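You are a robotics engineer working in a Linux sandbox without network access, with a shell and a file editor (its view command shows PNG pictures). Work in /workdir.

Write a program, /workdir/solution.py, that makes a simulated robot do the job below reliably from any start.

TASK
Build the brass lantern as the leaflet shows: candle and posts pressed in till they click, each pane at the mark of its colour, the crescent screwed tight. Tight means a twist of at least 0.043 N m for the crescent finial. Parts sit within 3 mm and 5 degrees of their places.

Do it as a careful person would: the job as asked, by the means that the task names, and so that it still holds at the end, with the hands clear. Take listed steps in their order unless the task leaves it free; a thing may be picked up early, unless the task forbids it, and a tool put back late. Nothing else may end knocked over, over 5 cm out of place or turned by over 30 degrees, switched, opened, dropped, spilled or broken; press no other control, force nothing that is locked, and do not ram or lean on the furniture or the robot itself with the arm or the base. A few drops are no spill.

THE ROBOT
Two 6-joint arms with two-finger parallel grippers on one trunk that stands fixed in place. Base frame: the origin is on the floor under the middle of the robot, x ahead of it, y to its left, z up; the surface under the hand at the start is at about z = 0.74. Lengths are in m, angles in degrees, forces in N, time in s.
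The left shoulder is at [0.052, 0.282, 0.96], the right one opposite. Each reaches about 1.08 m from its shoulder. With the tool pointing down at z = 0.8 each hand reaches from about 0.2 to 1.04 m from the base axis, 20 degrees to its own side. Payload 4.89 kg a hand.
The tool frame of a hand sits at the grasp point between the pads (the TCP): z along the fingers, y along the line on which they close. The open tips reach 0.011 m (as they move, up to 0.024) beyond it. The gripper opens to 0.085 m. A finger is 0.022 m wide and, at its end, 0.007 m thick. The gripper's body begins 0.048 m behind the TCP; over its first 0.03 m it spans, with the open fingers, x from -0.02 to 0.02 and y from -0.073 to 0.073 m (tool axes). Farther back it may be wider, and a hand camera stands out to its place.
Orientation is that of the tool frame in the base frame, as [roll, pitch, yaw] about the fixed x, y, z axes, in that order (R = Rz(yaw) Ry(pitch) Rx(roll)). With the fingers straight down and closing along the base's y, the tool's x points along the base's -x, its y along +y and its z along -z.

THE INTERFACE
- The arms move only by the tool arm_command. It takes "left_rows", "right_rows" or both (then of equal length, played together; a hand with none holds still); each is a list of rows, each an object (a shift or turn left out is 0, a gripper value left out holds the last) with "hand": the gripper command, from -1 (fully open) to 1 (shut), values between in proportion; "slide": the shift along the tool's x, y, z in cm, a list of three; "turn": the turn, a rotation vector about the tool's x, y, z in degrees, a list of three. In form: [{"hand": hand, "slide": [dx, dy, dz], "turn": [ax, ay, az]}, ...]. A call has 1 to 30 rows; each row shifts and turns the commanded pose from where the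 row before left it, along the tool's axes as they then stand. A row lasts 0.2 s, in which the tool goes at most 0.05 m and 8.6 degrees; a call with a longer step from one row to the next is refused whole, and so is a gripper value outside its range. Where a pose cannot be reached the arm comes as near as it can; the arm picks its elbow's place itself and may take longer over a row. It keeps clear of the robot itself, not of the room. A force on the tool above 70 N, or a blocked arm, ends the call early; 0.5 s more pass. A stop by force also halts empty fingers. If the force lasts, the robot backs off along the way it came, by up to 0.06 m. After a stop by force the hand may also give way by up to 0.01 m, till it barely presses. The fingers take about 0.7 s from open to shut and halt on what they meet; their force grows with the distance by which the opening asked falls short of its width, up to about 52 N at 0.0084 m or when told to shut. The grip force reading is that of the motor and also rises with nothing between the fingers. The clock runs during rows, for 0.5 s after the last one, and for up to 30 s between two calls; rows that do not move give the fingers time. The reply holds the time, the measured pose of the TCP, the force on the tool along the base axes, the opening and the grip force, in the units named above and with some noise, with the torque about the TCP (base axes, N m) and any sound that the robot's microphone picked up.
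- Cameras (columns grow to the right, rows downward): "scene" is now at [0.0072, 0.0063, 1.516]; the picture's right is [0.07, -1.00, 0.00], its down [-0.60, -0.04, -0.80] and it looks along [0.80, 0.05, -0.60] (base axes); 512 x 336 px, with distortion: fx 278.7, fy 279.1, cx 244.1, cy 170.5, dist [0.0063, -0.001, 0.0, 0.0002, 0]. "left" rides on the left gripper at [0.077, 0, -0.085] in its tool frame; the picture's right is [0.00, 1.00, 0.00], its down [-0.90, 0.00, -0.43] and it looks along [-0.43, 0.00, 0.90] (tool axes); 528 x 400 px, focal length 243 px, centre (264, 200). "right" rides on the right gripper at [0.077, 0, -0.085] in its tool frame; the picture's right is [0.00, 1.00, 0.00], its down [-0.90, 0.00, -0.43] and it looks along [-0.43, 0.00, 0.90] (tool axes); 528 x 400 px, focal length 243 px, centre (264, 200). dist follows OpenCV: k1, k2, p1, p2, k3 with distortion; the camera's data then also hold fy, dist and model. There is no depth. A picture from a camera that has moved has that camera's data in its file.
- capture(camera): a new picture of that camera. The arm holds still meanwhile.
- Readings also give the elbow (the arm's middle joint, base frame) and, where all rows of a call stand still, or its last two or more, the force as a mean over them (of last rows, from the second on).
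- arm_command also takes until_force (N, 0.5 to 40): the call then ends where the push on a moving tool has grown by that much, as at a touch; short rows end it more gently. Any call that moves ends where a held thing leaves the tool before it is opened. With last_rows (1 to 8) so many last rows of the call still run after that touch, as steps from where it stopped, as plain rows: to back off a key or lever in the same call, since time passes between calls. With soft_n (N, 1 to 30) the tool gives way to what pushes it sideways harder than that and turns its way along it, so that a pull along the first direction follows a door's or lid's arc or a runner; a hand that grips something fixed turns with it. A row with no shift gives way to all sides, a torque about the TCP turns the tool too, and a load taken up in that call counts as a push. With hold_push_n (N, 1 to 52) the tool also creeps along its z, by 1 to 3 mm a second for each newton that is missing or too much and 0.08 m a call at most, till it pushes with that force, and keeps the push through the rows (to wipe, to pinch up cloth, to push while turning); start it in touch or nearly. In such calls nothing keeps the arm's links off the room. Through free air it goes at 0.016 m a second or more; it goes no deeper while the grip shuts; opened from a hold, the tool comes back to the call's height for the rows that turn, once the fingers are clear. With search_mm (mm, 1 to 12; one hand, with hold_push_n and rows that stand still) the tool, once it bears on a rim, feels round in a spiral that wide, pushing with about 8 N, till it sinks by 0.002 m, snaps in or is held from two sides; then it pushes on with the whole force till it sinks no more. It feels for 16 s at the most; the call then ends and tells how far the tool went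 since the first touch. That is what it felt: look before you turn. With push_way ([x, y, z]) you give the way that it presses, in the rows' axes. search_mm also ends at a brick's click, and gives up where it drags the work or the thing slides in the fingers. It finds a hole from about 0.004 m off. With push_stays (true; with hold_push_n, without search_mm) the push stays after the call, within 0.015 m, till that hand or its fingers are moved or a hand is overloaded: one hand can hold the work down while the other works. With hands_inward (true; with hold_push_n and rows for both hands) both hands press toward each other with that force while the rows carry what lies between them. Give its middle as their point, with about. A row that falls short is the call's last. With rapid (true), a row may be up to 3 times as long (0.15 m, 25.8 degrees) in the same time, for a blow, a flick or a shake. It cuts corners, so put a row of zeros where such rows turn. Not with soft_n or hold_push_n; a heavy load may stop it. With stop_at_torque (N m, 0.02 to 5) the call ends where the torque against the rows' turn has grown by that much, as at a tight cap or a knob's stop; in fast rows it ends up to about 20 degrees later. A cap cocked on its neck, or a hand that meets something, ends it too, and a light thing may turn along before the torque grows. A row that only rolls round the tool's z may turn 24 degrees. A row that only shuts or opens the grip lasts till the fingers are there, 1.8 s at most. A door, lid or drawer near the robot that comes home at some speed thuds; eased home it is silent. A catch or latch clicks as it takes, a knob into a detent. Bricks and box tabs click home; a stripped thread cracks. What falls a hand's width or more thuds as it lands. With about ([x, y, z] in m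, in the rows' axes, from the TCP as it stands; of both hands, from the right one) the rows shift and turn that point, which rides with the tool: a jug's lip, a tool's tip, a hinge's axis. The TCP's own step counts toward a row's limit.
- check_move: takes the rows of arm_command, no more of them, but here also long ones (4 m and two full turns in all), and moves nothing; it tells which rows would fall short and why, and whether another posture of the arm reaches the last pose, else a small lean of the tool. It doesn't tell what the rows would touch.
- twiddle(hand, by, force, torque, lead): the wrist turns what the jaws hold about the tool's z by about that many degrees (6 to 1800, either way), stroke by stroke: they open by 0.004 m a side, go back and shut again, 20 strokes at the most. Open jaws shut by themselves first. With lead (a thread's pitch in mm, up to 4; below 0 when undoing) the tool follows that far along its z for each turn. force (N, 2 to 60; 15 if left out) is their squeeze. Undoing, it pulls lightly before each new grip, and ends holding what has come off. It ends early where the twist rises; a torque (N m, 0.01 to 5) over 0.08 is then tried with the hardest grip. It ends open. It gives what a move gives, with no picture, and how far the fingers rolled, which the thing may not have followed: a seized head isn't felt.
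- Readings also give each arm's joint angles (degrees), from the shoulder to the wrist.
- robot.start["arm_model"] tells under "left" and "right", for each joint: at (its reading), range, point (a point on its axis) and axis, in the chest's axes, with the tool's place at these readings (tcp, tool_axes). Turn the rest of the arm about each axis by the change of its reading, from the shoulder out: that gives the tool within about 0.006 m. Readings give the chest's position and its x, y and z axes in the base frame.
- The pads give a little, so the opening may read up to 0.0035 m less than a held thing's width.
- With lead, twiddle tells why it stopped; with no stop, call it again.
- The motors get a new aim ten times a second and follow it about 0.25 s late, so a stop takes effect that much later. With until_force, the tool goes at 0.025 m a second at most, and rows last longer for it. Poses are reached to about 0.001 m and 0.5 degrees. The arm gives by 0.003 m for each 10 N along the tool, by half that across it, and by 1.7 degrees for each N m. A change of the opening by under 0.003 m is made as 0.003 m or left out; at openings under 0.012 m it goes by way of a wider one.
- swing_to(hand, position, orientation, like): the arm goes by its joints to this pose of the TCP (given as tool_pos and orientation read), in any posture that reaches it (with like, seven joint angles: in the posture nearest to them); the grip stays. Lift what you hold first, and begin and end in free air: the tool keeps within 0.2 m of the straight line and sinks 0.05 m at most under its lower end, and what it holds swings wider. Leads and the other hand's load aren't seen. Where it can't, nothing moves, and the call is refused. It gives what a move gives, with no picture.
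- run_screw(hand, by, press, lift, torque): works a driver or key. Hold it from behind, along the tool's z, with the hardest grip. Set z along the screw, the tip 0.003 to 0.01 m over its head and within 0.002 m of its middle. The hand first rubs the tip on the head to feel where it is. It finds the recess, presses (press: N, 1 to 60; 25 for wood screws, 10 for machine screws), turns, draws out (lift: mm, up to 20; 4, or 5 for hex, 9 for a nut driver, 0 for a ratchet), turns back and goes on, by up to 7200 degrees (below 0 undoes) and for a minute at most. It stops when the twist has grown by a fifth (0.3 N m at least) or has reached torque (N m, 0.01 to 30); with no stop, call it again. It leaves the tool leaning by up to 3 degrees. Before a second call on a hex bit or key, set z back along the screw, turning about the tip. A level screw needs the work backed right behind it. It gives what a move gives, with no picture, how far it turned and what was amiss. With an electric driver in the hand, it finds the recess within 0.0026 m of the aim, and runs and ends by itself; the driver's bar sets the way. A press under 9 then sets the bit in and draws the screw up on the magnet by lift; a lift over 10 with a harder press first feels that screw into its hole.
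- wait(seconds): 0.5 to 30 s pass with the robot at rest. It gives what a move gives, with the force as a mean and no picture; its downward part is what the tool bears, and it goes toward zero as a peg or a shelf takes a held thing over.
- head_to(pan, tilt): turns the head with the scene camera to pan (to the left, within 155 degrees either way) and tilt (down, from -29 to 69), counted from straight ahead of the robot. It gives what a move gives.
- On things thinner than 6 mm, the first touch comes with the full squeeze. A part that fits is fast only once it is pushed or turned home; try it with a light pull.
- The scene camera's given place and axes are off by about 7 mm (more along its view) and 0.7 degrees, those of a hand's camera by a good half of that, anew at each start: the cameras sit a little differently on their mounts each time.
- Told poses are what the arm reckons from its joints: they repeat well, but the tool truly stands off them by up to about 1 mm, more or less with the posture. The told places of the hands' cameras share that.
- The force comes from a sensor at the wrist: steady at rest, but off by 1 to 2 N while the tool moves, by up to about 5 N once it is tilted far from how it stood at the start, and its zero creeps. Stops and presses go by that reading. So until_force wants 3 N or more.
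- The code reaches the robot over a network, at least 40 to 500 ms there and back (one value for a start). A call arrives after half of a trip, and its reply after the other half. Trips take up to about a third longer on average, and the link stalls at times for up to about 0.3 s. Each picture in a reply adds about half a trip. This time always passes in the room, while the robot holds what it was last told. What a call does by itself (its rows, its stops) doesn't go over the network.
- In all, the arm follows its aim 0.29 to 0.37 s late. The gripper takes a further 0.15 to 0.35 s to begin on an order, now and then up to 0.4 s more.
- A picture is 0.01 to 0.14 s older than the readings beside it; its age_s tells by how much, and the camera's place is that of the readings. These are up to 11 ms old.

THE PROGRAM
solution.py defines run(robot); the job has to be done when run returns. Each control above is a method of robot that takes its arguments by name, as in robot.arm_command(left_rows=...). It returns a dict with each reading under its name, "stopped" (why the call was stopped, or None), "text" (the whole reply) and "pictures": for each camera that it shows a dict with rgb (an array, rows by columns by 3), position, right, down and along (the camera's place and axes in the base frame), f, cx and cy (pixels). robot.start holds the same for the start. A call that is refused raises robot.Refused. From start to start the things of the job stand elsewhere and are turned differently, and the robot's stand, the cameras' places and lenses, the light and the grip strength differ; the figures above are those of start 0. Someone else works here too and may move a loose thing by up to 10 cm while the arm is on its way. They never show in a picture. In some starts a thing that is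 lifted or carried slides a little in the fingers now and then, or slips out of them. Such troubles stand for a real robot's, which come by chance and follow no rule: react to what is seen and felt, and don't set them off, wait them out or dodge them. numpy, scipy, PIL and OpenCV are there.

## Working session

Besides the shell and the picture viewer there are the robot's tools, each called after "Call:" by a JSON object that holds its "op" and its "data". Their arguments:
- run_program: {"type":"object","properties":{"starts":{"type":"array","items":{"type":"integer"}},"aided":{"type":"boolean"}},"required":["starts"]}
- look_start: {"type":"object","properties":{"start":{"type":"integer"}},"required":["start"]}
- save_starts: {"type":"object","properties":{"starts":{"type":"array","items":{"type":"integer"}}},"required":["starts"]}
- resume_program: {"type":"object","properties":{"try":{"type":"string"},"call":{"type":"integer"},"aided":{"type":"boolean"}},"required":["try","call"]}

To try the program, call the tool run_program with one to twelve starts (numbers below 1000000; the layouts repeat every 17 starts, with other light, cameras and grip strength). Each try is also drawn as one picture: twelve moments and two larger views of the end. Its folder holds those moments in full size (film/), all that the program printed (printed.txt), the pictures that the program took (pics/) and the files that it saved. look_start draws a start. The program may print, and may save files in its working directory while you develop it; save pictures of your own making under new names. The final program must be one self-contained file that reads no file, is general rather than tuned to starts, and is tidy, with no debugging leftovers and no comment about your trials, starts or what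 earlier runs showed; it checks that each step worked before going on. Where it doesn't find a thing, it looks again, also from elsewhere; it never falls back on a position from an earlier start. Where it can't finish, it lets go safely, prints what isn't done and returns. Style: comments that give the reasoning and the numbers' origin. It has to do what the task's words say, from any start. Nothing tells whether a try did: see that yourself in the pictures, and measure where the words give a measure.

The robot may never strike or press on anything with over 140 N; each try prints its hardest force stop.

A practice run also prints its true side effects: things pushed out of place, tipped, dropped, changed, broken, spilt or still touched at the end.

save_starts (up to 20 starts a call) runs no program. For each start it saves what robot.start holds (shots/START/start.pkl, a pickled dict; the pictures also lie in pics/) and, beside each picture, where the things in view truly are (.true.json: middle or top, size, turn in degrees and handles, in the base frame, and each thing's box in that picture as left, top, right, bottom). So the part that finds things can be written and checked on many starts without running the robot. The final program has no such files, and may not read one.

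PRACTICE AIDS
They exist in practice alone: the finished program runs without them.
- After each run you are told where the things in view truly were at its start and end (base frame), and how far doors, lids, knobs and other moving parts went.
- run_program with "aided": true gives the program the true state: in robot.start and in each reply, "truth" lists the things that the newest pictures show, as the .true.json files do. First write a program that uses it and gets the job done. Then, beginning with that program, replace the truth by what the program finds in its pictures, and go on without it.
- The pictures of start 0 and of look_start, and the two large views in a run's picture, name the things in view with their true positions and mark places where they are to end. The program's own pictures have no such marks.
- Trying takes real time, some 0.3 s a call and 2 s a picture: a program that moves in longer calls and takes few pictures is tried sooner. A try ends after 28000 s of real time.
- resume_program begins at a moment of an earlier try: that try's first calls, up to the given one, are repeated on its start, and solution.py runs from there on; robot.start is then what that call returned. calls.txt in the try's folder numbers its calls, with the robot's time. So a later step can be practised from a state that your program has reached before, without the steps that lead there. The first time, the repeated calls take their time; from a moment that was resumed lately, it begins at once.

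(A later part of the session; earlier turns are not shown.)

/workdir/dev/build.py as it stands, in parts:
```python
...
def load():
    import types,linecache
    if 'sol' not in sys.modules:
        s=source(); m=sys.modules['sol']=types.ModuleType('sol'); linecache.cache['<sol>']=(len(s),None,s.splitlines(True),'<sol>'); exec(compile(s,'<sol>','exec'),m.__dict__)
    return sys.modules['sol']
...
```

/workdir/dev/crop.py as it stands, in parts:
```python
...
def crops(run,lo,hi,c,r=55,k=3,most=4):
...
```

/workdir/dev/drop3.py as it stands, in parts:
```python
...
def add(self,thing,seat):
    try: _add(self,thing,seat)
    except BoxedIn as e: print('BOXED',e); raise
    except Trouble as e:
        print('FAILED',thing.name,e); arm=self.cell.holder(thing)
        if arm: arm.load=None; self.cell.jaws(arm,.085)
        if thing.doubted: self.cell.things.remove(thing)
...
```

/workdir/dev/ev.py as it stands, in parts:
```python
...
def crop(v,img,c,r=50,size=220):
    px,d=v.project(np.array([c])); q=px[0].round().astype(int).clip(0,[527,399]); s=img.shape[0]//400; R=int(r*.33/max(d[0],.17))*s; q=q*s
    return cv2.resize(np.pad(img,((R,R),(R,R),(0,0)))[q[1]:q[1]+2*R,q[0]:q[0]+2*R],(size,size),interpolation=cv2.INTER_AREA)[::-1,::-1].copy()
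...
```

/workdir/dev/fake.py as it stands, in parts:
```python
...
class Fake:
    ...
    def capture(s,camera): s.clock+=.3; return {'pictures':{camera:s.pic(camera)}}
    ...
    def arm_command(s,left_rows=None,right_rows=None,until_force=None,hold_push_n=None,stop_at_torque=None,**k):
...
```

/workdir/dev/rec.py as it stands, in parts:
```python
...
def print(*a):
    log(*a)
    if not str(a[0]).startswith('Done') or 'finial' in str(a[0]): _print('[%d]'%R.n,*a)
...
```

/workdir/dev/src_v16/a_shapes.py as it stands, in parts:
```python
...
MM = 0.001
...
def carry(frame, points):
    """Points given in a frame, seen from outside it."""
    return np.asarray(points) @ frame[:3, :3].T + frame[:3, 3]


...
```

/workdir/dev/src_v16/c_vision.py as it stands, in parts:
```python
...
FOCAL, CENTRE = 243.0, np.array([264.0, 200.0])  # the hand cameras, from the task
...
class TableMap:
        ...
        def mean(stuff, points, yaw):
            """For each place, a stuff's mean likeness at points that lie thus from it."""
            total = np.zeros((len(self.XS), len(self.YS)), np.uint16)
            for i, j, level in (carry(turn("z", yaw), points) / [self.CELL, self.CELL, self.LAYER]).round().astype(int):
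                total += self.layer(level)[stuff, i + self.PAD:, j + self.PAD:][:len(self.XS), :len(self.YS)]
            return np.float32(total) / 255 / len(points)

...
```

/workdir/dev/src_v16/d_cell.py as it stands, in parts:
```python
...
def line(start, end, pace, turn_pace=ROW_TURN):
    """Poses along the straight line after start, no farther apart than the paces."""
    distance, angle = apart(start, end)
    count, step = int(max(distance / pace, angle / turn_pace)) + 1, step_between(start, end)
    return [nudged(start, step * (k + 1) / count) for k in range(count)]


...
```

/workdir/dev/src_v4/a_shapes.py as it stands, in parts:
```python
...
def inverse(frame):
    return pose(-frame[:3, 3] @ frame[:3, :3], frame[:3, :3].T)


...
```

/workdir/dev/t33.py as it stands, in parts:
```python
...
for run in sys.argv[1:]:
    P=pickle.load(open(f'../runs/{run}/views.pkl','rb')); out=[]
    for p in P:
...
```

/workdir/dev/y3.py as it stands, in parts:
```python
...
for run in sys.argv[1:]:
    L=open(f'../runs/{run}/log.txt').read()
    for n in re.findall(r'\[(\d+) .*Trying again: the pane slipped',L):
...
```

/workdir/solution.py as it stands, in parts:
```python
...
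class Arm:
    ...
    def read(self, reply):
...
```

```bash
cd /workdir; cat > dev/panelean.py <<'E'
import glob,pickle,numpy as np,collections
rows=[]
for f in sorted(glob.glob('runs/0[2-5]*_start*/views.pkl')):
    try: V=pickle.load(open(f,'rb'))
    except Exception as e: continue
    if isinstance(V,dict): V=V.get('pics',V)
    seen={}
    for v in V:
        T=v['truth']
        b=[t for t in T if 'base' in t['name']]; c=[t for t in T if 'crown' in t['name'] and abs(t['centre'][2]-.855)<.002]
        if not b or not c: continue
        b=b[0]
        for t in T:
            if 'pane' in t['name']:
                d=np.array(t['centre'])-b['centre']; a=np.degrees(np.arctan2(d[1],d[0]))-b['yaw']; k=round((a-30)/60)%6
                ang=np.radians(b['yaw']+30+60*k); r=d[:2]@[np.cos(ang),np.sin(ang)]; s=d[:2]@[-np.sin(ang),np.cos(ang)]
                seen[k]=(r*1e3,s*1e3,d[2]*1e3,t['tilt'])
    for k,x in seen.items(): rows.append((f,k,*x))
A=np.array([r[2:] for r in rows]); print(len(A), T[0])
for lo,hi in((0,.5),(.5,1.5),(1.5,2.5),(2.5,3.5),(3.5,5),(5,100),(100,200)):
    m=(A[:,3]>=lo)&(A[:,3]<hi)
    if m.any():
        out=m&(A[:,0]>50.2); inn=m&(A[:,0]<=50.2)
        print(lo,hi,m.sum(),'out',out.sum(),A[out,0].mean().round(2) if out.any() else '', A[out,0].max().round(2) if out.any() else '','in',inn.sum(),A[inn,0].mean().round(2) if inn.any() else '', A[inn,0].min().round(2) if inn.any() else '','side sd',A[m,1].std().round(2),abs(A[m,1]).max().round(2),'all r',A[m,0].mean().round(2))
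E
python dev/panelean.py
```

```text
617 {'name': 'lantern base', 'centre': [0.745, 0.06, 0.754], 'size': [0.159, 0.138, 0.028], 'yaw': -57.0, 'tilt': 0, 'foot_top_z': [0.74, 0.768]}
0 0.5 487 out 231 50.51 51.22 in 256 49.86 49.04 side sd 0.8 2.12 all r 50.17
1.5 2.5 47 out 25 51.74 52.35 in 22 48.59 47.85 side sd 0.79 1.93 all r 50.26
2.5 3.5 52 out 39 52.6 53.66 in 13 48.17 47.01 side sd 0.8 1.68 all r 51.49
5 100 2 out 2 314.97 513.94 in 0   side sd 4.97 49.93 all r 314.97
100 200 29 out 12 50.59 51.33 in 17 49.63 48.76 side sd 0.77 1.62 all r 50.02
```

```bash
cd /workdir; cat > dev/paneflip.py <<'E'
import glob,pickle,numpy as np,re,os
for f in sorted(glob.glob('runs/0[2-5]*_start*/views.pkl')):
    try: V=pickle.load(open(f,'rb'))
    except Exception as e: continue
    D=os.path.dirname(f); L=open(D+'/log.txt').read(); src=open(D+'/solution.py').read()
    up=set()
    for v in V:
        T=v['truth']; b=[t for t in T if 'base' in t['name']]
        for t in T:
            if 'pane' in t['name'] and t['tilt']>170 and b and abs(t['centre'][2]-.802)<.002 and np.hypot(*(np.array(t['centre'])-b[0]['centre'])[:2])<.06:
                d=np.array(t['centre'])-b[0]['centre']; up.add(round((np.degrees(np.arctan2(d[1],d[0]))-b[0]['yaw']-30)/60)%6)
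    ns=len(re.findall('pane slipped',L))
    if ns or up: print(D[5:],'slips',ns,'upside down',len(up),'forced' if 'DROP' in src or 'forced' in L.lower() else '', len(re.findall('DROP|forced',L)))
E
python dev/paneflip.py; sed -n 1,40p dev/drop3.py; cat dev/rect.py | head -30
```

```text
023_start43 slips 2 upside down 1  0
024_start57 slips 4 upside down 0  0
024_start63 slips 1 upside down 0  0
024_start67 slips 1 upside down 0  0
024_start70 slips 0 upside down 1  0
025_start72 slips 3 upside down 1 forced 6
025_start73 slips 1 upside down 0 forced 6
025_start75 slips 4 upside down 0 forced 6
025_start76 slips 2 upside down 0 forced 11
025_start77 slips 1 upside down 1 forced 10
025_start79 slips 4 upside down 1 forced 7
025_start80 slips 3 upside down 1 forced 8
025_start81 slips 3 upside down 1 forced 8
025_start84 slips 5 upside down 1 forced 8
029_start133 slips 1 upside down 0  0
029_start135 slips 1 upside down 0  0
034_start106 slips 1 upside down 0  0
038_start106 slips 1 upside down 0  0
041_start150 slips 3 upside down 0 forced 6
041_start151 slips 3 upside down 1 forced 7
041_start152 slips 5 upside down 1 forced 7
041_start153 slips 2 upside down 2 forced 8
041_start154 slips 5 upside down 3 forced 9
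041_start156 slips 4 upside down 1 forced 8
041_start158 slips 2 upside down 1 forced 7
041_start161 slips 5 upside down 1 forced 9
043_start162 slips 3 upside down 0 forced 8
043_start163 slips 5 upside down 1 forced 7
043_start164 slips 3 upside down 1 forced 8
043_start165 slips 3 upside down 0 forced 6
043_start166 slips 3 upside down 1 forced 7
043_start167 slips 4 upside down 2 forced 10
043_start168 slips 4 upside down 2 forced 7
043_start169 slips 4 upside down 0 forced 6
046_start170 slips 3 upside down 1 forced 11
046_start171 slips 7 upside down 2 forced 10
046_start172 slips 4 upside down 1 forced 12
046_start173 slips 4 upside down 1 forced 13
046_start174 slips 5 upside down 1 forced 7
046_start175 slips 2 upside down 0 forced 8
046_start176 slips 3 upside down 0 forced 8
046_start177 slips 7 upside down 3 forced 12
047_start174 slips 0 upside down 1  0
048_start174 slips 0 upside down 1  0
049_start171 slips 1 upside down 1  0
050_start178 slips 7 upside down 1 forced 11
050_start179 slips 7 upside down 3 forced 9
050_start180 slips 2 upside down 0 forced 3
050_start181 slips 4 upside down 0 forced 7
050_start182 slips 3 upside down 0 forced 7
050_start183 slips 2 upside down 0 forced 8
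050_start184 slips 4 upside down 0 forced 5
050_start185 slips 1 upside down 1 forced 10
# ---- dev only: lets each listed part go once at a random point of its way
DROP={'post':.25,'pane':.35,'candle':.3,'crown':.4,'dome':.6,'finial':.4}; STOP_AFTER=None
DICE=None; SEEN=set(); _go=Cell.go
def go(self,arm,goal,thorough=False):
    global DICE
    if DICE is None: DICE=np.random.default_rng(int(abs(R.start['left_tool_pos'][0]*1e4+R.start['pictures']['left']['rgb'].sum())))
    t=arm.load
    if t and id(t) not in SEEN and t.name in DROP and len(t.berths)>(t.name in('post','pane')):
        way=route(Space(self,arm,beside=arm.other.balls()),goal,self.dice if thorough else None)
        if way:
            SEEN.add(id(t))
            if DICE.random()<DROP[t.name]:
                s=np.cumsum([apart(a,b)[0] for a,b in zip([arm.tool]+way,way)]); k=int(np.searchsorted(s,DICE.random()*min(s[-1],.09 if t.name in('post','pane') and DICE.random()<.4 else 9)))
                rows,last=[],arm.tool
                for tool in way[:k+3]:
                    for ahead in line(last,tool,ROW_SLIDE):
                        step,last=step_between(last,ahead),ahead; rows.append({"slide":(100*step[:3]).tolist(),"turn":np.degrees(step[3:]).tolist()})
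                rows[max(len(rows)-4,0)].update(jaw_row(arm.opening+.008))
                log('DROP',t.name,'at %d of %d (%.2f of %.2f m)'%(k,len(way),s[k],s[-1]),(way[k]@arm.in_hand)[:3,3]*1e3)
                arm.load=None; self.command(arm,rows+[{}]*2); arm.load=t; self.jaws(arm,0); log('DROP failed')
    return _go(self,arm,goal,thorough)
Cell.go=go
_add=Job.add
def add(self,thing,seat):
    try: _add(self,thing,seat)
    except BoxedIn as e: print('BOXED',e); raise
    except Trouble as e:
        print('FAILED',thing.name,e); arm=self.cell.holder(thing)
        if arm: arm.load=None; self.cell.jaws(arm,.085)
        if thing.doubted: self.cell.things.remove(thing)
Job.add=add

_glide=Cell.glide; LIFTED=set()
def glide(self,arm,goal,pace=0.012,**o):
    import sys
    t=arm.load
    if t and DICE is not None and sys._getframe(1).f_code.co_name=='pick' and id(t) not in LIFTED and t.name in('post','pane'):
        LIFTED.add(id(t))
        if DICE.random()<.25:
            rows,last=[],arm.tool; way=line(arm.tool,goal,pace); k=int(DICE.integers(len(way)))
from cal0 import *
def rectify(v,he,O,ex,ey,xr,yr,res,grid=.005,mode='tcp'):
    R,p=cam(v,he,mode)
    xs=np.arange(xr[0],xr[1],res); ys=np.arange(yr[1],yr[0],-res)
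    X=np.array(O)+xs[None,:,None]*np.array(ex)+ys[:,None,None]*np.array(ey)
    u=proj(X,R,p).astype(np.float32)
    im=cv2.remap(v['im'][...,::-1].astype(np.uint8),u[...,0],u[...,1],cv2.INTER_CUBIC)
    ov=im.copy()
    for g in np.arange(np.ceil(xr[0]/grid),xr[1]/grid)*grid:
        i=int(round((g-xr[0])/res)); cv2.line(ov,(i,0),(i,im.shape[0]),(255,255,255) if abs(g)>1e-6 else (255,255,0),1)
        if round(g/grid)%2==0: cv2.putText(im,'%d'%round(g*1e3),(i-8,12),0,.4,(255,255,255));cv2.putText(ov,'%d'%round(g*1e3),(i-8,12),0,.4,(255,255,255))
    for g in np.arange(np.ceil(yr[0]/grid),yr[1]/grid)*grid:
        i=int(round((yr[1]-g)/res)); cv2.line(ov,(0,i),(im.shape[1],i),(255,255,255) if abs(g)>1e-6 else (255,255,0),1)
        if round(g/grid)%2==0: cv2.putText(im,'%d'%round(g*1e3),(0,i+4),0,.4,(255,255,255));cv2.putText(ov,'%d'%round(g*1e3),(0,i+4),0,.4,(255,255,255))
    return cv2.addWeighted(im,.7,ov,.3,0)
x=np.load('cal_tcp.npy'); HE={'left':x[:6],'right':x[6:12]}
if __name__=='__main__':
    d='../runs/004_start15/'
    B=Rz(85.5+30+60)
    v=getview(d+'base_right3.pkl')
    a=rectify(v,HE['right'],[.7525,-.0372,.7679],B[:,0],B[:,1],(-.005,.075),(-.045,.045),.0001)
    v=getview(d+'base_right2.pkl')
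    b=rectify(v,HE['right'],np.array([.7525,-.0372,.74])+B[:,0]*0.0,B[:,1],[0,0,1],(-.005,.085),(-.03,.06),.0001)
    cv2.imwrite('../view/a.png',np.hstack([a,b]))
    ims=[]
    c=np.array([.763,.35,.74]); 
    for f,c in [('post_left2',[.709,.254,.74]),('post_left2',[.736,.302,.74])]:
        v=getview(d+f+'.pkl'); R,p=cam(v,HE['left'],'tcp'); w=np.array(c)-p; w[2]=0; w/=np.linalg.norm(w)
        ims.append(rectify(v,HE['left'],c,np.cross(w,[0,0,1]),[0,0,1],(-.02,.02),(0,.135),.00015))
    v=getview(d+'pane_right2.pkl'); 
```

```bash
cd /workdir; cat dev/vw.py | head -40; ls runs/050_start180/pics | head -5; ls runs/050_start180/pics | wc -l
```

```text
# viewer for recorded runs: python vw.py RUN n1 n2 ... [-s scale] [-c name]
from off import *
import sol
def load(run):
    P=pickle.load(open(f'/workdir/runs/{run}/views.pkl','rb'))
    F=sorted([f for f in glob.glob(f'/workdir/runs/{run}/pics/*.png') if 'scene' not in f],key=lambda f:(int(f.split('/')[-1].split('_')[0]),f))
    if len(F)!=len(P): print('pics',len(F),'views',len(P))
    for p,f in zip(P[::-1],F[::-1]): p['file']=f
    return P
def things_of(state,marks=None):
    T=[Thing(n,F) for n,c,F,on,d in state]
    for t,(n,c,F,on,d) in zip(T,state):
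        t.on=T[on] if on is not None else None; t.colour=c; t.doubted=d
        if c: t.shape=pane_shape(c)
    return T
class E: pass
def view_of(p,eyes=None):
    rgb=cv2.imdecode(p['png'],cv2.IMREAD_COLOR) if 'png' in p else cv2.imread(p['file'])[:,:,::-1].copy()
    e=eyes.setdefault(p['h'],Eye(rgb)) if eyes is not None else Eye(rgb)
    e.mount=p['mount']; e.cloth_hue=p['hue']
    B=np.vstack([arm_balls(SIDE[h],joints_for(SIDE[h],p['tools'][h]),p['w'][h])[1] for h in SIDE])
    v=View(e,p['tools'][p['h']],B,rgb); v.raw=rgb; v.n=p['n']; return v
if __name__=='__main__':
    import argparse; a=argparse.ArgumentParser(); a.add_argument('run'); a.add_argument('n',type=int,nargs='+'); a.add_argument('-s',type=int,default=1); a.add_argument('-c'); a.add_argument('-r',type=int,default=60); a.add_argument('-k',type=int,default=2); a.add_argument('--raw',action='store_true'); a.add_argument('--next',action='store_true'); a=a.parse_args()
    P=load(a.run); ims=[]
    for n in a.n:
        k=min(range(len(P)),key=lambda k:abs(P[k]['n']-n)); p=P[k]; v=view_of(p); T=things_of(p['state'])
        if a.next:
            k2=next(j for j in range(k,len(P)) if P[j]['n']>p['n']+1); q=P[k2]; T=things_of(q['state'])
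            for h,i in q['load'].items(): T[i].frame=p['tools'][h]@inverse(q['tools'][h])@T[i].frame
        which=[t for t in T if t.name==a.c] if a.c else None
        if a.c and p['load'] and any(T[i].name==a.c for i in p['load'].values()): which=[T[i] for i in p['load'].values()]
        print(p['n'],p['h'])
        if a.c:
            c=v.project(which[0].middle[None])[0][0]; lo=(np.clip(c-a.r,0,np.array([528,400])-2*a.r)*a.s).astype(int)
            im=(cv2.resize(v.raw,None,fx=a.s,fy=a.s,interpolation=cv2.INTER_CUBIC) if a.raw else overlay(v,T,which,a.s)[::-1,::-1])[lo[1]:lo[1]+2*a.r*a.s,lo[0]:lo[0]+2*a.r*a.s][::-1,::-1]
        else: im=cv2.resize(v.raw,None,fx=a.s,fy=a.s,interpolation=cv2.INTER_CUBIC)[::-1,::-1] if a.raw else overlay(v,T,None,a.s)
        ims.append(im)
    mont(ims,'/workdir/view/a.png',min(a.k,len(ims)),1)
000_left.json
000_left.png
000_right.json
000_right.png
000_scene.json
360
```

```bash
cd /workdir/dev; export OMP_NUM_THREADS=1 OPENBLAS_NUM_THREADS=1; cat > panerect.py <<'E'
from vw import *
import os
xs=np.arange(-26,26,.2)*MM; zs=np.arange(106,-6,-.2)*MM
acc={}; single=[]
for run in sorted(os.listdir('../runs')):
    if not run.startswith(('037','029','034')) or not os.path.exists(f'../runs/{run}/views.pkl'): continue
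    if 'pane slipped' in open(f'../runs/{run}/log.txt').read(): continue
    P=load(run)
    for k,p in enumerate(P):
        if not p['load'] or p['h'] in p['load'] or 'file' not in p: continue
        (h,i),=list(p['load'].items())[:1]
        if p['state'][i][0]!='pane': continue
        q=next((q for q in P[k+1:] if q['load'].get(h)==i),None)
        if q is None: continue
        F=p['tools'][h]@inverse(q['tools'][h])@q['state'][i][2]
        cam=p['tools'][p['h']]@p['mount']; loc=carry(inverse(F),cam[:3,3]); d=loc-[0,0,.05]; face=abs(d[1])/np.linalg.norm(d)
        if face<.6: continue
        X=np.stack(np.broadcast_arrays(xs[None],np.sign(d[1])*.0022,zs[:,None]),-1); L=carry(inverse(cam)@F,X); u=(L[...,:2]/L[...,2:]*FOCAL+CENTRE).astype(np.float32)
        im=cv2.remap(cv2.imread(p['file']),u,None,cv2.INTER_CUBIC).astype(np.float32)
        acc.setdefault(p['state'][i][1],[]).append(im); single.append((face/np.linalg.norm(d),im))
print({c:len(a) for c,a in acc.items()})
ims=[np.median(a,0) for a in acc.values()]+[s[1] for s in sorted(single,key=lambda s:-s[0])[:3]]
out=np.hstack(ims).clip(0,255).astype(np.uint8)
for z in range(0,101,10): cv2.putText(out,str(z),(0,int((106-z)/.2)+4),0,.4,(255,255,255)); cv2.line(out,(22,int((106-z)/.2)),(30,int((106-z)/.2)),(255,255,255))
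cv2.imwrite('../view/a.png',out)
E
python panerect.py
```

```text
{6: 42, 4: 43, 5: 39}
```

View /workdir/view/a.png

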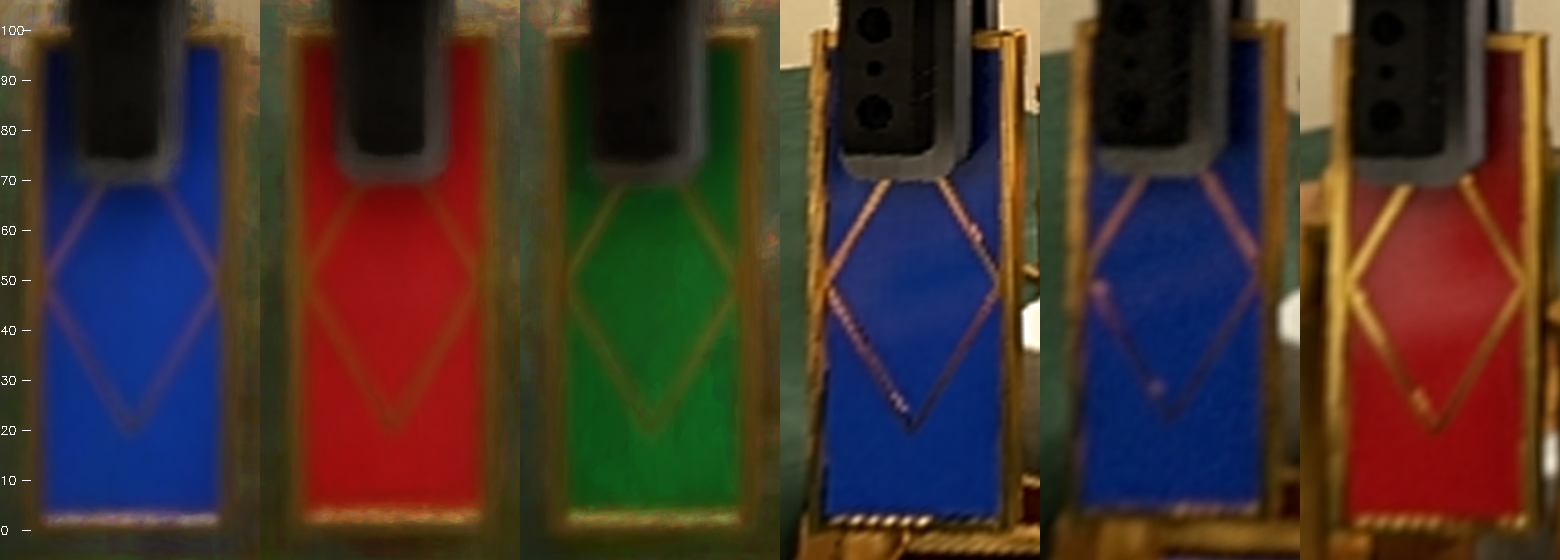

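```bash
cd /workdir; tail -22 runs/054_start245/calls.txt | cut -c1-260; cat dev/calls.py | head -30
```

```text
697 1423.1 s arm_command
698 1424.0 s arm_command
699 1425.8 s arm_command
700 1430.2 s arm_command
701 1431.7 s arm_command
702 1434.4 s arm_command
703 1435.4 s arm_command
704 1437.1 s arm_command
705 1441.3 s arm_command
706 1442.9 s arm_command
707 1445.4 s arm_command
708 1446.4 s arm_command
709 1448.0 s arm_command
710 1451.2 s arm_command
711 1452.8 s arm_command
712 1455.6 s arm_command
713 1457.1 s arm_command
714 1458.9 s arm_command
715 1459.0 s capture
716 1459.3 s capture
717 1464.7 s arm_command
718 1466.3 s arm_command
import pickle,numpy as np,sys
np.set_printoptions(precision=1,suppress=True,linewidth=200)
C=pickle.load(open(f'../runs/{sys.argv[1]}/calls.pkl','rb')); lo,hi=int(sys.argv[2]),int(sys.argv[3])
for c in C:
    if lo<=c['n']<=hi:
        h='left' if 'left_rows' in c['k'] else 'right'; r=c['r']; rows=c['k'][h+'_rows']
        print(c['n'],h[0],len(rows),'%.0fs'%r['clock'],np.array(r[h+'_tool_pos'])*1e3,r[h+'_orientation'],r[h+'_ft_force'],r[h+'_ft_torque'],r[h+'_width'],r.get('heard',''),(r['stopped'] or '')[:18],{k:v for k,v in c['k'].items() if 'rows' not in k})
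        if len(sys.argv)>4: print('     ',' '.join('%.0f'%(10*np.linalg.norm(x.get('slide',[0]))) for x in rows))
```

```bash
cd /workdir; for s in 245 250 256; do echo == $s; ls runs/054_start$s/pics | grep png | tail -44 | tr '\n' ' '; echo; done; diff solution.py runs/054_start245/solution.py && echo same
```

```text
== 245
524_right.png 527_right.png 535_right.png 536_left.png 539_right.png 540_left.png 553_left.png 554_right.png 556_right.png 563_right.png 564_left.png 567_right.png 568_left.png 579_left.png 580_right.png 583_left.png 592_left.png 593_right.png 597_left.png 598_right.png 609_left.png 610_right.png 613_right.png 623_right.png 624_left.png 628_right.png 629_left.png 639_left.png 640_right.png 643_right.png 658_right.png 660_right.png 662_right.png 664_right.png 666_right.png 669_right.png 679_left.png 680_right.png 694_left.png 695_right.png 698_left.png 699_right.png 773_left.png 774_right.png 
== 250
559_right.png 560_left.png 563_right.png 564_left.png 575_left.png 576_right.png 579_left.png 589_left.png 590_right.png 593_left.png 594_right.png 606_left.png 607_right.png 611_right.png 621_right.png 622_left.png 625_right.png 626_left.png 637_left.png 638_right.png 642_left.png 652_left.png 654_left.png 656_left.png 658_left.png 660_left.png 662_left.png 664_left.png 666_left.png 669_left.png 679_right.png 680_left.png 691_right.png 692_left.png 695_right.png 696_left.png 714_right.png 715_left.png 717_right.png 718_left.png 721_right.png 722_left.png 804_left.png 805_right.png 
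== 256
496_left.png 508_left.png 509_right.png 511_right.png 520_right.png 521_left.png 524_right.png 525_left.png 537_left.png 538_right.png 541_right.png 549_right.png 550_left.png 553_right.png 554_left.png 567_left.png 568_right.png 571_left.png 580_left.png 581_right.png 584_left.png 585_right.png 598_left.png 599_right.png 602_right.png 612_right.png 613_left.png 617_right.png 618_left.png 628_left.png 629_right.png 632_left.png 641_right.png 642_left.png 654_right.png 655_left.png 658_right.png 659_left.png 676_right.png 677_left.png 680_right.png 681_left.png 758_left.png 759_right.png 
same
```

```bash
cd /workdir; cat > dev/crops.py <<'E'
# crops.py RUN x,y,z,r name...
import sys,json,numpy as np
from PIL import Image,ImageDraw
x,y,z,r=map(float,sys.argv[2].split(',')); N=sys.argv[3:]; W=300; k=4
S=Image.new('RGB',(W*k,W*((len(N)+k-1)//k)))
for j,n in enumerate(N):
    p=f'/workdir/runs/{sys.argv[1]}/pics/{n}.png'
    c=json.load(open(p[:-3]+'json')); d=np.array([x,y,z])-c['position']; w=d@c['along']; u,v=d@c['right']/w*243+264,d@c['down']/w*243+200; h=r/w*243
    im=Image.open(p).convert('RGB').crop((int(u-h),int(v-h),int(u+h),int(v+h))).resize((W,W),Image.LANCZOS).rotate(180); ImageDraw.Draw(im).text((3,3),n,fill='yellow'); S.paste(im,(j%k*W,j//k*W))
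S.save('/workdir/view/a.png')
E
python dev/crops.py 054_start256 0.722,0.018,0.95,0.06 654_right 655_left 658_right 659_left 676_right 677_left 680_right 681_left; cp view/a.png view/b.png; python dev/crops.py 054_start250 0.722,-0.045,0.95,0.08 691_right 692_left 695_right 696_left 714_right 715_left 717_right 718_left 721_right 722_left 804_left 805_right
```

```text
(no output)
```

View /workdir/view/b.png

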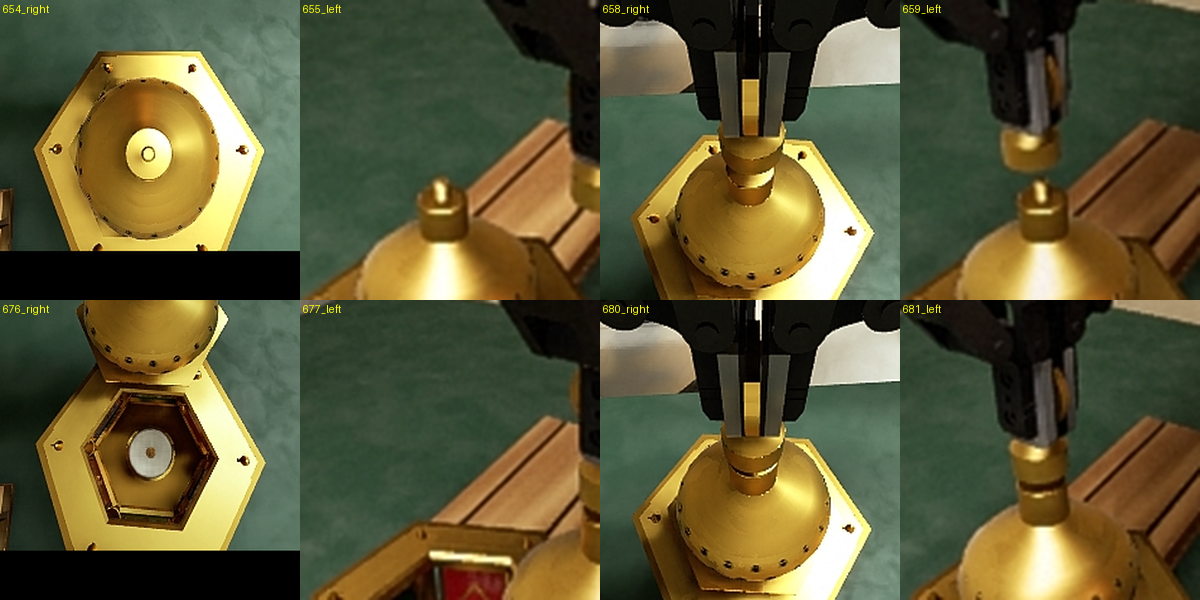

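View /workdir/view/a.png

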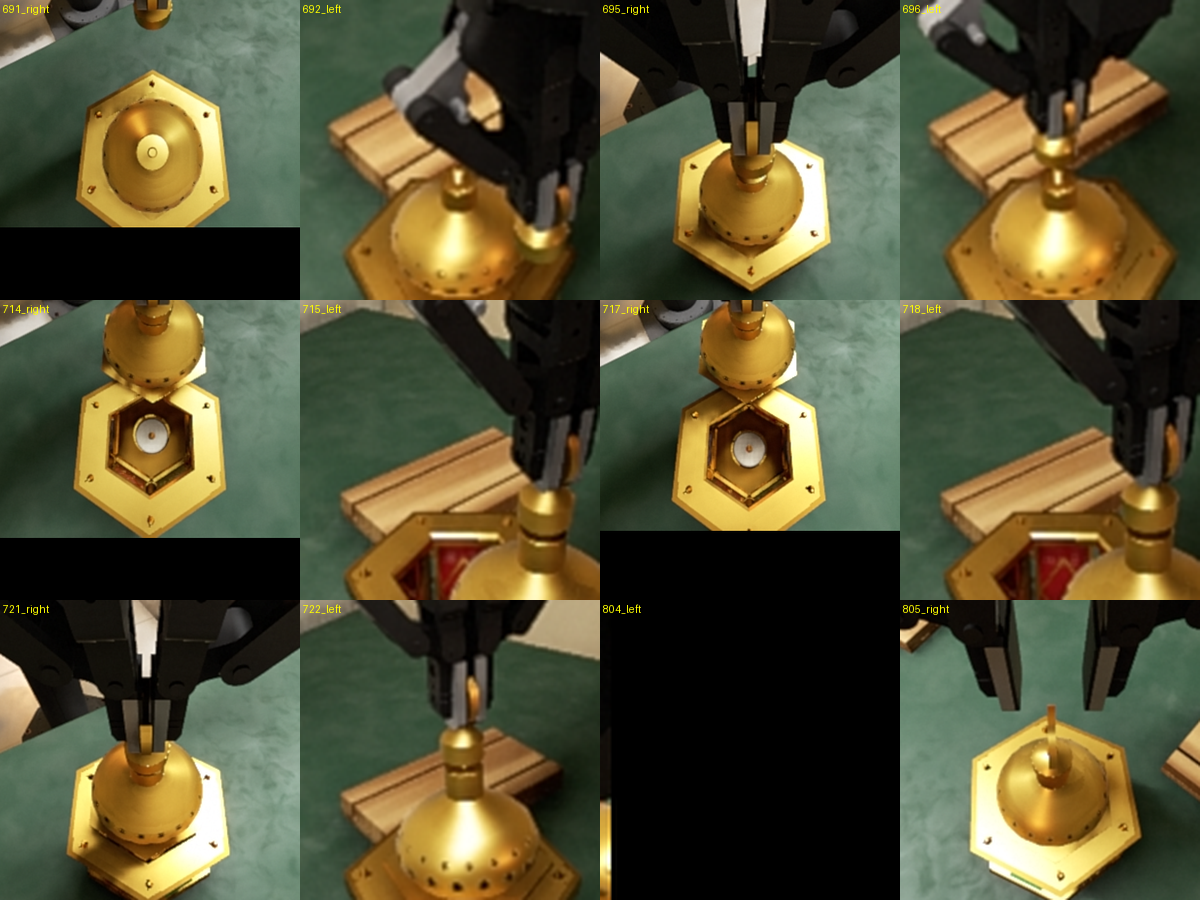

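```bash
cd /workdir; grep -h " thread" runs/0[345]*/log.txt | cut -c1-220 | tail -70; for s in 250 256; do echo $s; grep -n "" runs/054_start$s/calls.txt | awk -v a=$([ $s = 250 ] && echo 630 || echo 596) 'NR>=a && NR<=a+34' | cut -d: -f2 | tr '\n' ';'; echo; done; cat dev/mkresume.py; cat dev/goon_fin.py
```

```text
[655 1227s]  thread (-6.1 -3.9 -8.2|0.4) H(-6.2 -4.0 -8.2|4.1) (0.2 0.7 -10.0|-2.4) H(0.1 0.3 -10.1|3.1)
[625 1208s]  thread (-4.7 -4.3 -8.3|0.4) H(-4.7 -4.3 -8.3|3.3) (0.6 0.4 -10.3|0.6) H(0.7 0.3 -10.4|2.2)
[631 1362s]  thread (-6.4 -0.7 -8.5|0.9) H(-6.4 -0.6 -8.5|3.0) (0.3 0.5 -11.2|0.7) H(0.2 0.7 -11.1|3.0)
[642 1344s]  thread (-6.2 -3.5 -6.7|2.0) H(-6.2 -3.5 -6.7|4.1) (-0.1 0.3 -9.6|1.5) H(-0.6 -0.0 -9.5|1.4)
[615 1192s]  thread (-7.2 -0.0 -7.8|1.1) H(-7.2 -0.0 -7.8|3.1) (0.1 0.1 -10.2|0.7) H(-0.1 -0.1 -10.4|3.2)
[698 1546s]  thread (-6.4 -3.9 -7.9|0.3) H(-6.4 -3.9 -7.9|1.8) (-0.4 0.1 -10.3|0.5) H(-0.5 -0.4 -10.4|2.6)
[617 1230s]  thread (-5.7 -3.7 -8.5|1.4) H(-5.7 -3.7 -8.5|1.7) (0.1 -0.1 -10.7|1.5) H(-0.0 -0.1 -10.7|1.6)
[75 1446s]  thread (-6.7 -1.0 -8.8|1.0) H(-6.7 -1.0 -8.8|3.0) (0.2 -0.2 -11.4|0.3) H(0.1 0.0 -11.4|2.9)
[621 1245s]  thread (-6.8 -2.2 -8.1|0.2) H(-6.8 -2.2 -8.1|2.5) (0.3 0.3 -10.1|0.0) H(0.2 0.2 -10.2|3.0)
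[588 1201s]  thread (-5.1 -5.3 -7.5|0.7) H(-5.1 -5.4 -7.5|2.9) (-0.5 -0.2 -8.7|-1.3) H(0.1 -0.4 -10.2|1.6)
[713 1553s]  thread (-2.3 -7.5 -7.7|0.4) H(-2.3 -7.5 -7.7|2.5) (0.1 -0.4 -9.8|0.5) H(-0.1 -0.4 -9.7|4.5)
[606 1206s]  thread (-6.8 -3.2 -7.8|0.5) H(-6.8 -3.2 -7.8|2.2) (-0.1 0.2 -10.0|0.2) H(-0.2 -0.0 -10.2|3.8)
[603 1404s]  thread (-6.0 -4.8 -7.6|1.5) H(-6.1 -4.8 -7.6|3.3) (-1.0 -0.5 -9.6|1.3) H(-1.1 -0.3 -9.6|3.9)
[647 1452s]  thread (-6.9 -1.1 -6.9|-0.5) H(-6.9 -1.1 -6.9|2.7) (-0.4 0.2 -8.7|-0.5) H(-0.2 0.2 -8.7|1.6)
[589 1239s]  thread (-4.9 -4.7 -7.8|0.7) H(-5.0 -4.7 -7.8|2.8) (0.4 0.6 -10.2|1.0) H(0.3 0.6 -10.2|2.5)
[589 1208s]  thread (-3.1 -6.4 -7.7|-0.4) H(-3.1 -6.4 -7.7|2.8) (0.2 -0.2 -10.5|0.7) H(-0.1 -0.3 -10.4|3.2)
[631 1205s]  thread (-4.0 -6.2 -7.8|0.9) H(-4.0 -6.2 -7.8|2.8) (-0.3 0.3 -9.6|-1.8) H(-0.3 0.7 -9.7|2.0)
[1064 2140s]  thread (-5.4 -3.5 -8.4|0.6) H(-5.4 -3.5 -8.4|2.5) (0.1 0.3 -10.9|0.6) H(0.1 -0.0 -11.0|2.5)
[641 1242s]  thread (-6.6 -3.0 -8.0|0.7) H(-6.7 -3.0 -8.0|2.8) (-0.1 0.6 -10.0|0.1) H(0.0 0.5 -10.1|2.7)
[653 1296s]  thread (-5.9 -3.9 -8.3|0.7) H(-5.9 -3.9 -8.3|2.9) (0.5 -0.3 -10.9|0.8) H(0.4 0.1 -10.8|2.8)
[930 2139s]  thread (-6.2 -3.1 -8.6|0.7) H(-6.2 -3.0 -8.6|2.8) (-0.1 1.4 -10.4|0.3) H(-0.6 0.4 -10.7|2.7)
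[887 1943s]  thread (0.1 -6.9 -7.9|0.9) H(0.1 -6.9 -7.9|3.0) (0.1 0.6 -10.8|0.8) H(-0.0 0.6 -10.8|2.6)
[881 1931s]  thread (-2.4 -6.7 -8.2|1.4) H(-2.4 -6.7 -8.2|4.0) (0.2 0.5 -10.7|0.8) H(-0.3 0.1 -10.4|3.4)
[874 1963s]  thread (-6.5 -2.7 -7.5|1.1) H(-6.5 -2.7 -7.5|2.8) (0.3 -0.0 -9.7|0.9) H(0.3 -0.0 -9.7|3.3)
[1121 2603s]  thread (-1.1 -6.3 -7.9|-1.1) H(-1.1 -6.3 -7.9|4.0) (-0.1 0.4 -10.6|-0.2) H(0.0 0.3 -10.7|2.7)
[899 2206s]  thread (-6.6 -2.5 -7.3|0.9) H(-6.6 -2.5 -7.3|3.3) (0.0 0.4 -9.8|0.9) H(-0.1 0.5 -9.9|3.1)
[910 1852s]  thread (-7.4 -2.5 -8.3|2.0) H(-7.4 -2.5 -8.3|1.8) (0.0 -0.1 -10.5|1.6) H(0.0 0.0 -10.5|2.3)
[928 2046s]  thread (-5.2 -4.1 -8.4|0.1) H(-5.3 -4.1 -8.5|3.6) (0.5 0.4 -10.2|0.1) H(0.5 0.4 -10.2|2.1)
[1088 2613s]  thread (-5.9 -1.9 -8.0|0.0) H(-5.9 -1.9 -8.0|4.3) (-0.3 -0.4 -8.0|0.3) H(-0.3 -0.4 -8.0|3.6) S(-1.0 -1.3 -10.5|2.3)
[1122 2419s]  thread (-6.0 -3.5 -7.3|1.6) H(-6.0 -3.5 -7.3|3.5) (-0.3 -0.1 -8.8|-1.2) H(0.2 -0.2 -9.5|3.3)
[1079 2396s]  thread (-6.9 -2.6 -8.2|0.8) H(-6.9 -2.6 -8.2|3.2) (-0.5 0.1 -8.9|-0.2) H(-0.3 0.1 -10.8|2.8)
[943 2084s]  thread (-6.4 -3.0 -25.0|-0.4) H(-6.4 -3.0 -33.6|-0.8) (0.1 0.3 -54.8|-0.6) H(0.0 0.3 -63.1|-1.3)
[959 2241s]  thread (-5.4 -4.0 -8.7|1.6) H(-5.4 -3.9 -8.7|3.3) (-0.9 -0.2 -11.2|0.6) H(-0.9 -0.3 -11.3|3.9)
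[1186 2612s]  thread (-7.3 -0.9 -7.7|1.8) H(-7.3 -0.8 -7.7|1.6) (-0.6 -0.1 -9.9|1.4) H(-0.6 -0.1 -10.0|2.7)
[1129 2354s]  thread (-2.6 -6.4 -11.5|0.4) H(-2.6 -6.4 -11.5|4.2) (-0.5 0.7 -14.2|0.4) H(-0.5 0.8 -14.2|4.2)
[1093 2362s]  thread (-3.7 -5.9 -7.5|0.4) H(-3.7 -5.9 -7.6|2.5) (-0.9 0.0 -9.6|0.4) H(-0.8 0.0 -9.7|2.5)
[719 1494s]  thread (-3.3 -5.9 -8.0|1.6) H(-3.3 -5.9 -8.0|3.8) (-0.1 0.7 -10.5|0.8) H(-0.1 0.7 -10.6|3.3)
[897 2148s]  thread (-6.1 -3.9 -7.5|0.2) H(-6.1 -3.9 -7.5|1.8) (-0.3 0.3 -9.6|0.5) H(0.0 0.3 -9.8|2.8)
[818 1684s]  thread (-6.1 -3.7 -8.7|0.6) H(-6.2 -3.7 -8.7|4.4) (-0.8 -0.1 -11.3|-0.1) H(-0.9 -0.0 -11.4|3.2)
[896 1861s]  thread (-5.7 -3.6 -8.0|0.4) H(-5.7 -3.6 -8.0|2.2) (-0.3 -0.3 -9.5|-1.8) H(-0.1 -0.6 -10.7|2.8)
[883 1880s]  thread (-6.1 -3.5 -8.1|1.4) H(-6.2 -3.5 -8.1|3.2) (0.3 -0.2 -10.6|0.8) H(0.2 -0.3 -10.7|2.9)
[1015 2460s]  thread (-6.4 -3.0 -8.3|1.1) H(-6.5 -3.0 -8.3|2.9) (-0.6 0.2 -10.3|0.9) H(-0.9 0.6 -10.2|3.1)
250
630 1558.8 s arm_command;631 1559.3 s capture;632 1560.0 s capture;633 1568.2 s arm_command;634 1572.8 s arm_command;635 1573.3 s capture;636 1574.0 s capture;637 1578.7 s arm_command;638 1580.0 s arm_command;639 1581.4 s arm_command;640 1582.9 s arm_command;641 1586.2 s arm_command;642 1588.7 s arm_command;643 1590.0 s arm_command;644 1591.4 s arm_command;645 1592.8 s arm_command;646 1594.1 s arm_command;647 1596.3 s arm_command;648 1598.6 s arm_command;649 1616.0 s arm_command;650 1618.6 s arm_command;651 1621.0 s arm_command;652 1625.3 s arm_command;653 1625.8 s capture;654 1626.6 s capture;655 1634.1 s arm_command;656 1635.1 s capture;657 1635.9 s capture;658 1642.8 s arm_command;659 1647.4 s arm_command;660 1647.9 s capture;661 1648.7 s capture;662 1653.3 s arm_command;663 1654.7 s arm_command;664 1656.1 s arm_command;
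256
596 1283.2 s arm_command;597 1283.4 s capture;598 1283.8 s capture;599 1292.4 s arm_command;600 1296.7 s arm_command;601 1296.9 s capture;602 1297.2 s capture;603 1301.7 s arm_command;604 1302.8 s arm_command;605 1303.8 s arm_command;606 1307.2 s arm_command;607 1309.3 s arm_command;608 1310.4 s arm_command;609 1311.5 s arm_command;610 1312.6 s arm_command;611 1313.7 s arm_command;612 1315.6 s arm_command;613 1317.7 s arm_command;614 1334.8 s arm_command;615 1337.1 s arm_command;616 1340.7 s arm_command;617 1345.5 s arm_command;618 1345.7 s capture;619 1346.1 s capture;620 1355.0 s arm_command;621 1359.3 s arm_command;622 1359.5 s capture;623 1359.9 s capture;624 1364.5 s arm_command;625 1365.5 s arm_command;626 1366.7 s arm_command;627 1367.7 s arm_command;628 1369.3 s arm_command;629 1371.4 s arm_command;630 1372.5 s arm_command;
# mkresume.py RUN n  -> dev/resume.py : embeds what the program knew at that moment; define go_on(job) in a further dev file
from rp import *
import json
import base64,zlib
run,n=sys.argv[1],int(sys.argv[2]); job=replay(run,n); c=job.cell; P=[p for p in job.P if p['n']<=n]
S=dict(state=P[-1]['state'],marks=pickle.load(open(f'../runs/{run}/state_base.pkl','rb'))['marks'],eyes={p['h']:(p['mount'].tolist(),[float(x) for x in p['hue']]) for p in P},
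       backdrop=c.backdrop.round(3).tolist(),to_edge=(c.to_edge*1e3).astype(np.uint8 if c.to_edge.max()<.255 else np.uint16).tolist(),lr=(float(c.left),float(c.right)))
S['state']=[(a,None if b is None else int(b),F.tolist(),on,bool(d)) for a,b,F,on,d in S['state']]; S['marks']=[int(m) for m in S['marks']]
open('resume.py','w').write('''
import base64,zlib,json
S=json.loads(zlib.decompress(base64.b64decode(%r)))
_init=Job.__init__
def init(self,robot):
    robot.start=dict(robot.start,pictures={h:robot.capture(camera=h)['pictures'][h] for h in ('left','right')}); _init(self,robot); c=self.cell; f=self.finder
    for t,(nm,col,F,on,d) in zip(c.things,S['state']):
        t.frame,t.on,t.colour,t.doubted=np.array(F),c.things[on] if on is not None else None,col,False
        if col: t.shape=pane_shape(col)
        t.home=t.clicked=t.on is self.base
    f.marks=S['marks']; self.base.shape,self.base.period=base_shape(tuple(f.marks)),360
    for a in c.arms: a.eye.mount,a.eye.cloth_hue=np.array(S['eyes'][a.name][0]),S['eyes'][a.name][1]
    c.floor,c.backdrop,c.to_edge,(c.left,c.right)=TABLE,np.array(S['backdrop']),np.array(S['to_edge'])*MM,S['lr']
Job.__init__=init; Job.build=lambda self:go_on(self)
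'''%base64.b64encode(zlib.compress(json.dumps(S).encode())).decode())
def go_on(job):
    fin=job.finder.loose['finial']; fin.on=None; fin.home=False
    fin.frame=shift(1.0,-0.05,TABLE)@fin.kind.rests[0]; fin.doubted=True
    job.to_do=['finial']
    job.add(fin,FINIAL_SEAT); job.done('finial')
```

```bash
cd /workdir; cat > solution.py <<'E'
def show(r, tag):
    print(tag, {k: r[k] for k in ('clock', 'right_tool_pos', 'right_orientation', 'right_ft_force', 'right_ft_torque', 'right_width', 'stopped') if k in r})
    print('   ', [(t['name'], t['centre'], t['tilt']) for t in r.get('truth', []) if any(w in t['name'] for w in ('finial', 'dome', 'base'))])
def run(robot):
    print(robot.start['text'][:900])
    show(robot.start, 'start')
    show(robot.capture(camera='right'), 'pic')
    for k in range(3):
        show(robot.arm_command(right_rows=[{'slide': [0, 0, -0.15]}, {}, {}, {}]), 'up')
        show(robot.capture(camera='right'), 'pic')
E
```

```text
(no output)
```

Call:
{"op": "resume_program", "data": {"try": "054_start256", "call": 607, "aided": true}}

```text
start 256: the program ran to its end; ended at 1316 s after 7 calls; force stops 0; side effects: ln finial is still touched; picture: runs/055_start256/film.png
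truly, at the start (base frame, m): lantern base middle [0.861, 0.011, 0.754], turned -97.0 degrees; red pane middle [0.763, -0.146, 0.798], turned -90.0 degrees; green pane middle [0.827, -0.276, 0.798], turned -90.0 degrees; blue pane middle [0.763, -0.211, 0.798], turned -90.0 degrees; red pane middle [0.827, -0.211, 0.798], turned -90.0 degrees; green pane middle [0.763, -0.276, 0.798], turned -90.0 degrees; blue pane middle [0.827, -0.146, 0.798], turned -90.0 degrees; lantern crown middle [0.993, 0.222, 0.747], turned 84.0 degrees; lantern dome middle [1.027, -0.056, 0.781], turned 164.0 degrees; battery candle middle [0.778, 0.146, 0.758], turned -27.0 degrees; lantern post middle [0.816, 0.349, 0.806], turned -97.0 degrees; lantern post middle [0.809, 0.295, 0.806], turned -97.0 degrees; lantern post middle [0.802, 0.24, 0.806], turned -97.0 degrees; lantern post middle [0.871, 0.342, 0.806], turned -97.0 degrees; lantern post middle [0.864, 0.288, 0.806], turned -97.0 degrees; lantern post middle [0.858, 0.233, 0.806], turned -97.0 degrees
truly, at the end (base frame, m): lantern base middle [0.722, 0.018, 0.754], turned -97.0 degrees; red pane middle [0.703, 0.064, 0.802], turned -157.0 degrees; green pane middle [0.772, 0.011, 0.802], turned -97.0 degrees; blue pane middle [0.753, 0.059, 0.802], turned -37.0 degrees; red pane middle [0.742, -0.028, 0.802], turned -157.0 degrees; green pane middle [0.672, 0.024, 0.802], turned -97.0 degrees; blue pane middle [0.692, -0.022, 0.802], turned -37.0 degrees; lantern crown middle [0.722, 0.017, 0.855], turned 83.0 degrees; lantern dome middle [0.722, 0.016, 0.896], turned -158.0 degrees; battery candle middle [0.722, 0.018, 0.784], turned 114.0 degrees; lantern post middle [0.768, -0.018, 0.811], turned -97.0 degrees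; lantern post middle [0.668, -0.005, 0.811], turned -99.0 degrees; lantern post middle [0.714, -0.04, 0.811], turned -99.0 degrees; lantern post middle [0.729, 0.075, 0.811], turned -128.0 degrees; lantern post middle [0.776, 0.04, 0.811], turned -127.0 degrees; lantern post middle [0.676, 0.053, 0.811], turned -97.0 degrees
79.8]
left_ft_force: [-0.3, 0.8, 0.7]
left_mean force: [-0.25, 0.91, 0.53]
left_ft_torque: [-0.13, -0.03, -0.03]
left_width: 0.0852
left_finger_force: 0.1
left_joint angles: [-19.4, -15.5, 0.0, 109.4, 93.9, 90.1, -19.6]
left_elbow: [-0.0449, 0.3761, 1.3698]
right_tool_pos: [0.7225, 0.0101, 0.9781]
right_orientation: [179.8, 0.8, -4.4]
right_ft_force: [0.6, 0.2, 3.2]
right_mean force: [0.48, -0.03, 2.81]
right_ft_torque: [-0.02, 0.1, 0.0]
right_width: 0.006
right_finger_force: 48.2
right_joint angles: [23.2, 43.5, 0.0, 53.3, 95.9, 89.8, -152.5]
right_elbow: [0.326, -0.2979, 1.268]
right joints allow a turn about the tool's z of: [320.0, -20.0]
chest position: [-0.0, 0.0001, 0.9601]
chest axes: [[1.0, 0.0, 0.0001], [0.0, 1.0, 0.0], [-0.0001, 0.0, 1.0]]
head pan, tilt: [-1.3, 43.1]
start {'clock': 1309.3, 'right_tool_pos': [0.7225, 0.0101, 0.9781], 'right_orientation': [179.8, 0.8, -4.4], 'right_ft_force': [0.6, 0.2, 3.2], 'right_ft_torque': [-0.02, 0.1, 0.0], 'right_width': 0.006, 'stopped': None}
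    [('lantern base', [0.722, 0.018, 0.754], 0), ('lantern dome', [0.722, 0.016, 0.896], 0)]
pic {'stopped': None}
    [('lantern base', [0.722, 0.018, 0.754], 0), ('lantern dome', [0.722, 0.016, 0.896], 0)]
up {'clock': 1311.4, 'right_tool_pos': [0.7225, 0.0101, 0.9781], 'right_orientation': [179.8, 0.9, -4.4], 'right_ft_force': [0.9, 0.2, 0.7], 'right_ft_torque': [-0.01, 0.14, 0.0], 'right_width': 0.006, 'stopped': None}
    [('lantern base', [0.722, 0.018, 0.754], 0), ('lantern dome', [0.722, 0.016, 0.896], 0)]
pic {'stopped': None}
    [('lantern base', [0.722, 0.018, 0.754], 0), ('lantern dome', [0.722, 0.016, 0.896], 0)]
up {'clock': 1313.4, 'right_tool_pos': [0.7229, 0.01, 0.9803], 'right_orientation': [179.8, 0.9, -4.4], 'right_ft_force': [0.5, 0.1, 0.0], 'right_ft_torque': [-0.02, 0.07, 0.01], 'right_width': 0.006, 'stopped': None}
    [('lantern base', [0.722, 0.018, 0.754], 0), ('lantern dome', [0.722, 0.016, 0.896], 0)]
pic {'stopped': None}
    [('lantern base', [0.722, 0.018, 0.754], 0), ('lantern dome', [0.722, 0.016, 0.896], 0)]
up {'clock': 1315.5, 'right_tool_pos': [0.7226, 0.0101, 0.981], 'right_orientation': [179.8, 0.9, -4.4], 'right_ft_force': [0.5, -0.4, -0.5], 'right_ft_torque': [0.06, 0.07, 0.01], 'right_width': 0.006, 'stopped': None}
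    [('lantern base', [0.722, 0.018, 0.754], 0), ('lantern dome', [0.722, 0.016, 0.896], 0)]
pic {'stopped': None}
    [('lantern base', [0.722, 0.018, 0.754], 0), ('lantern dome', [0.722, 0.016, 0.896], 0)]
```

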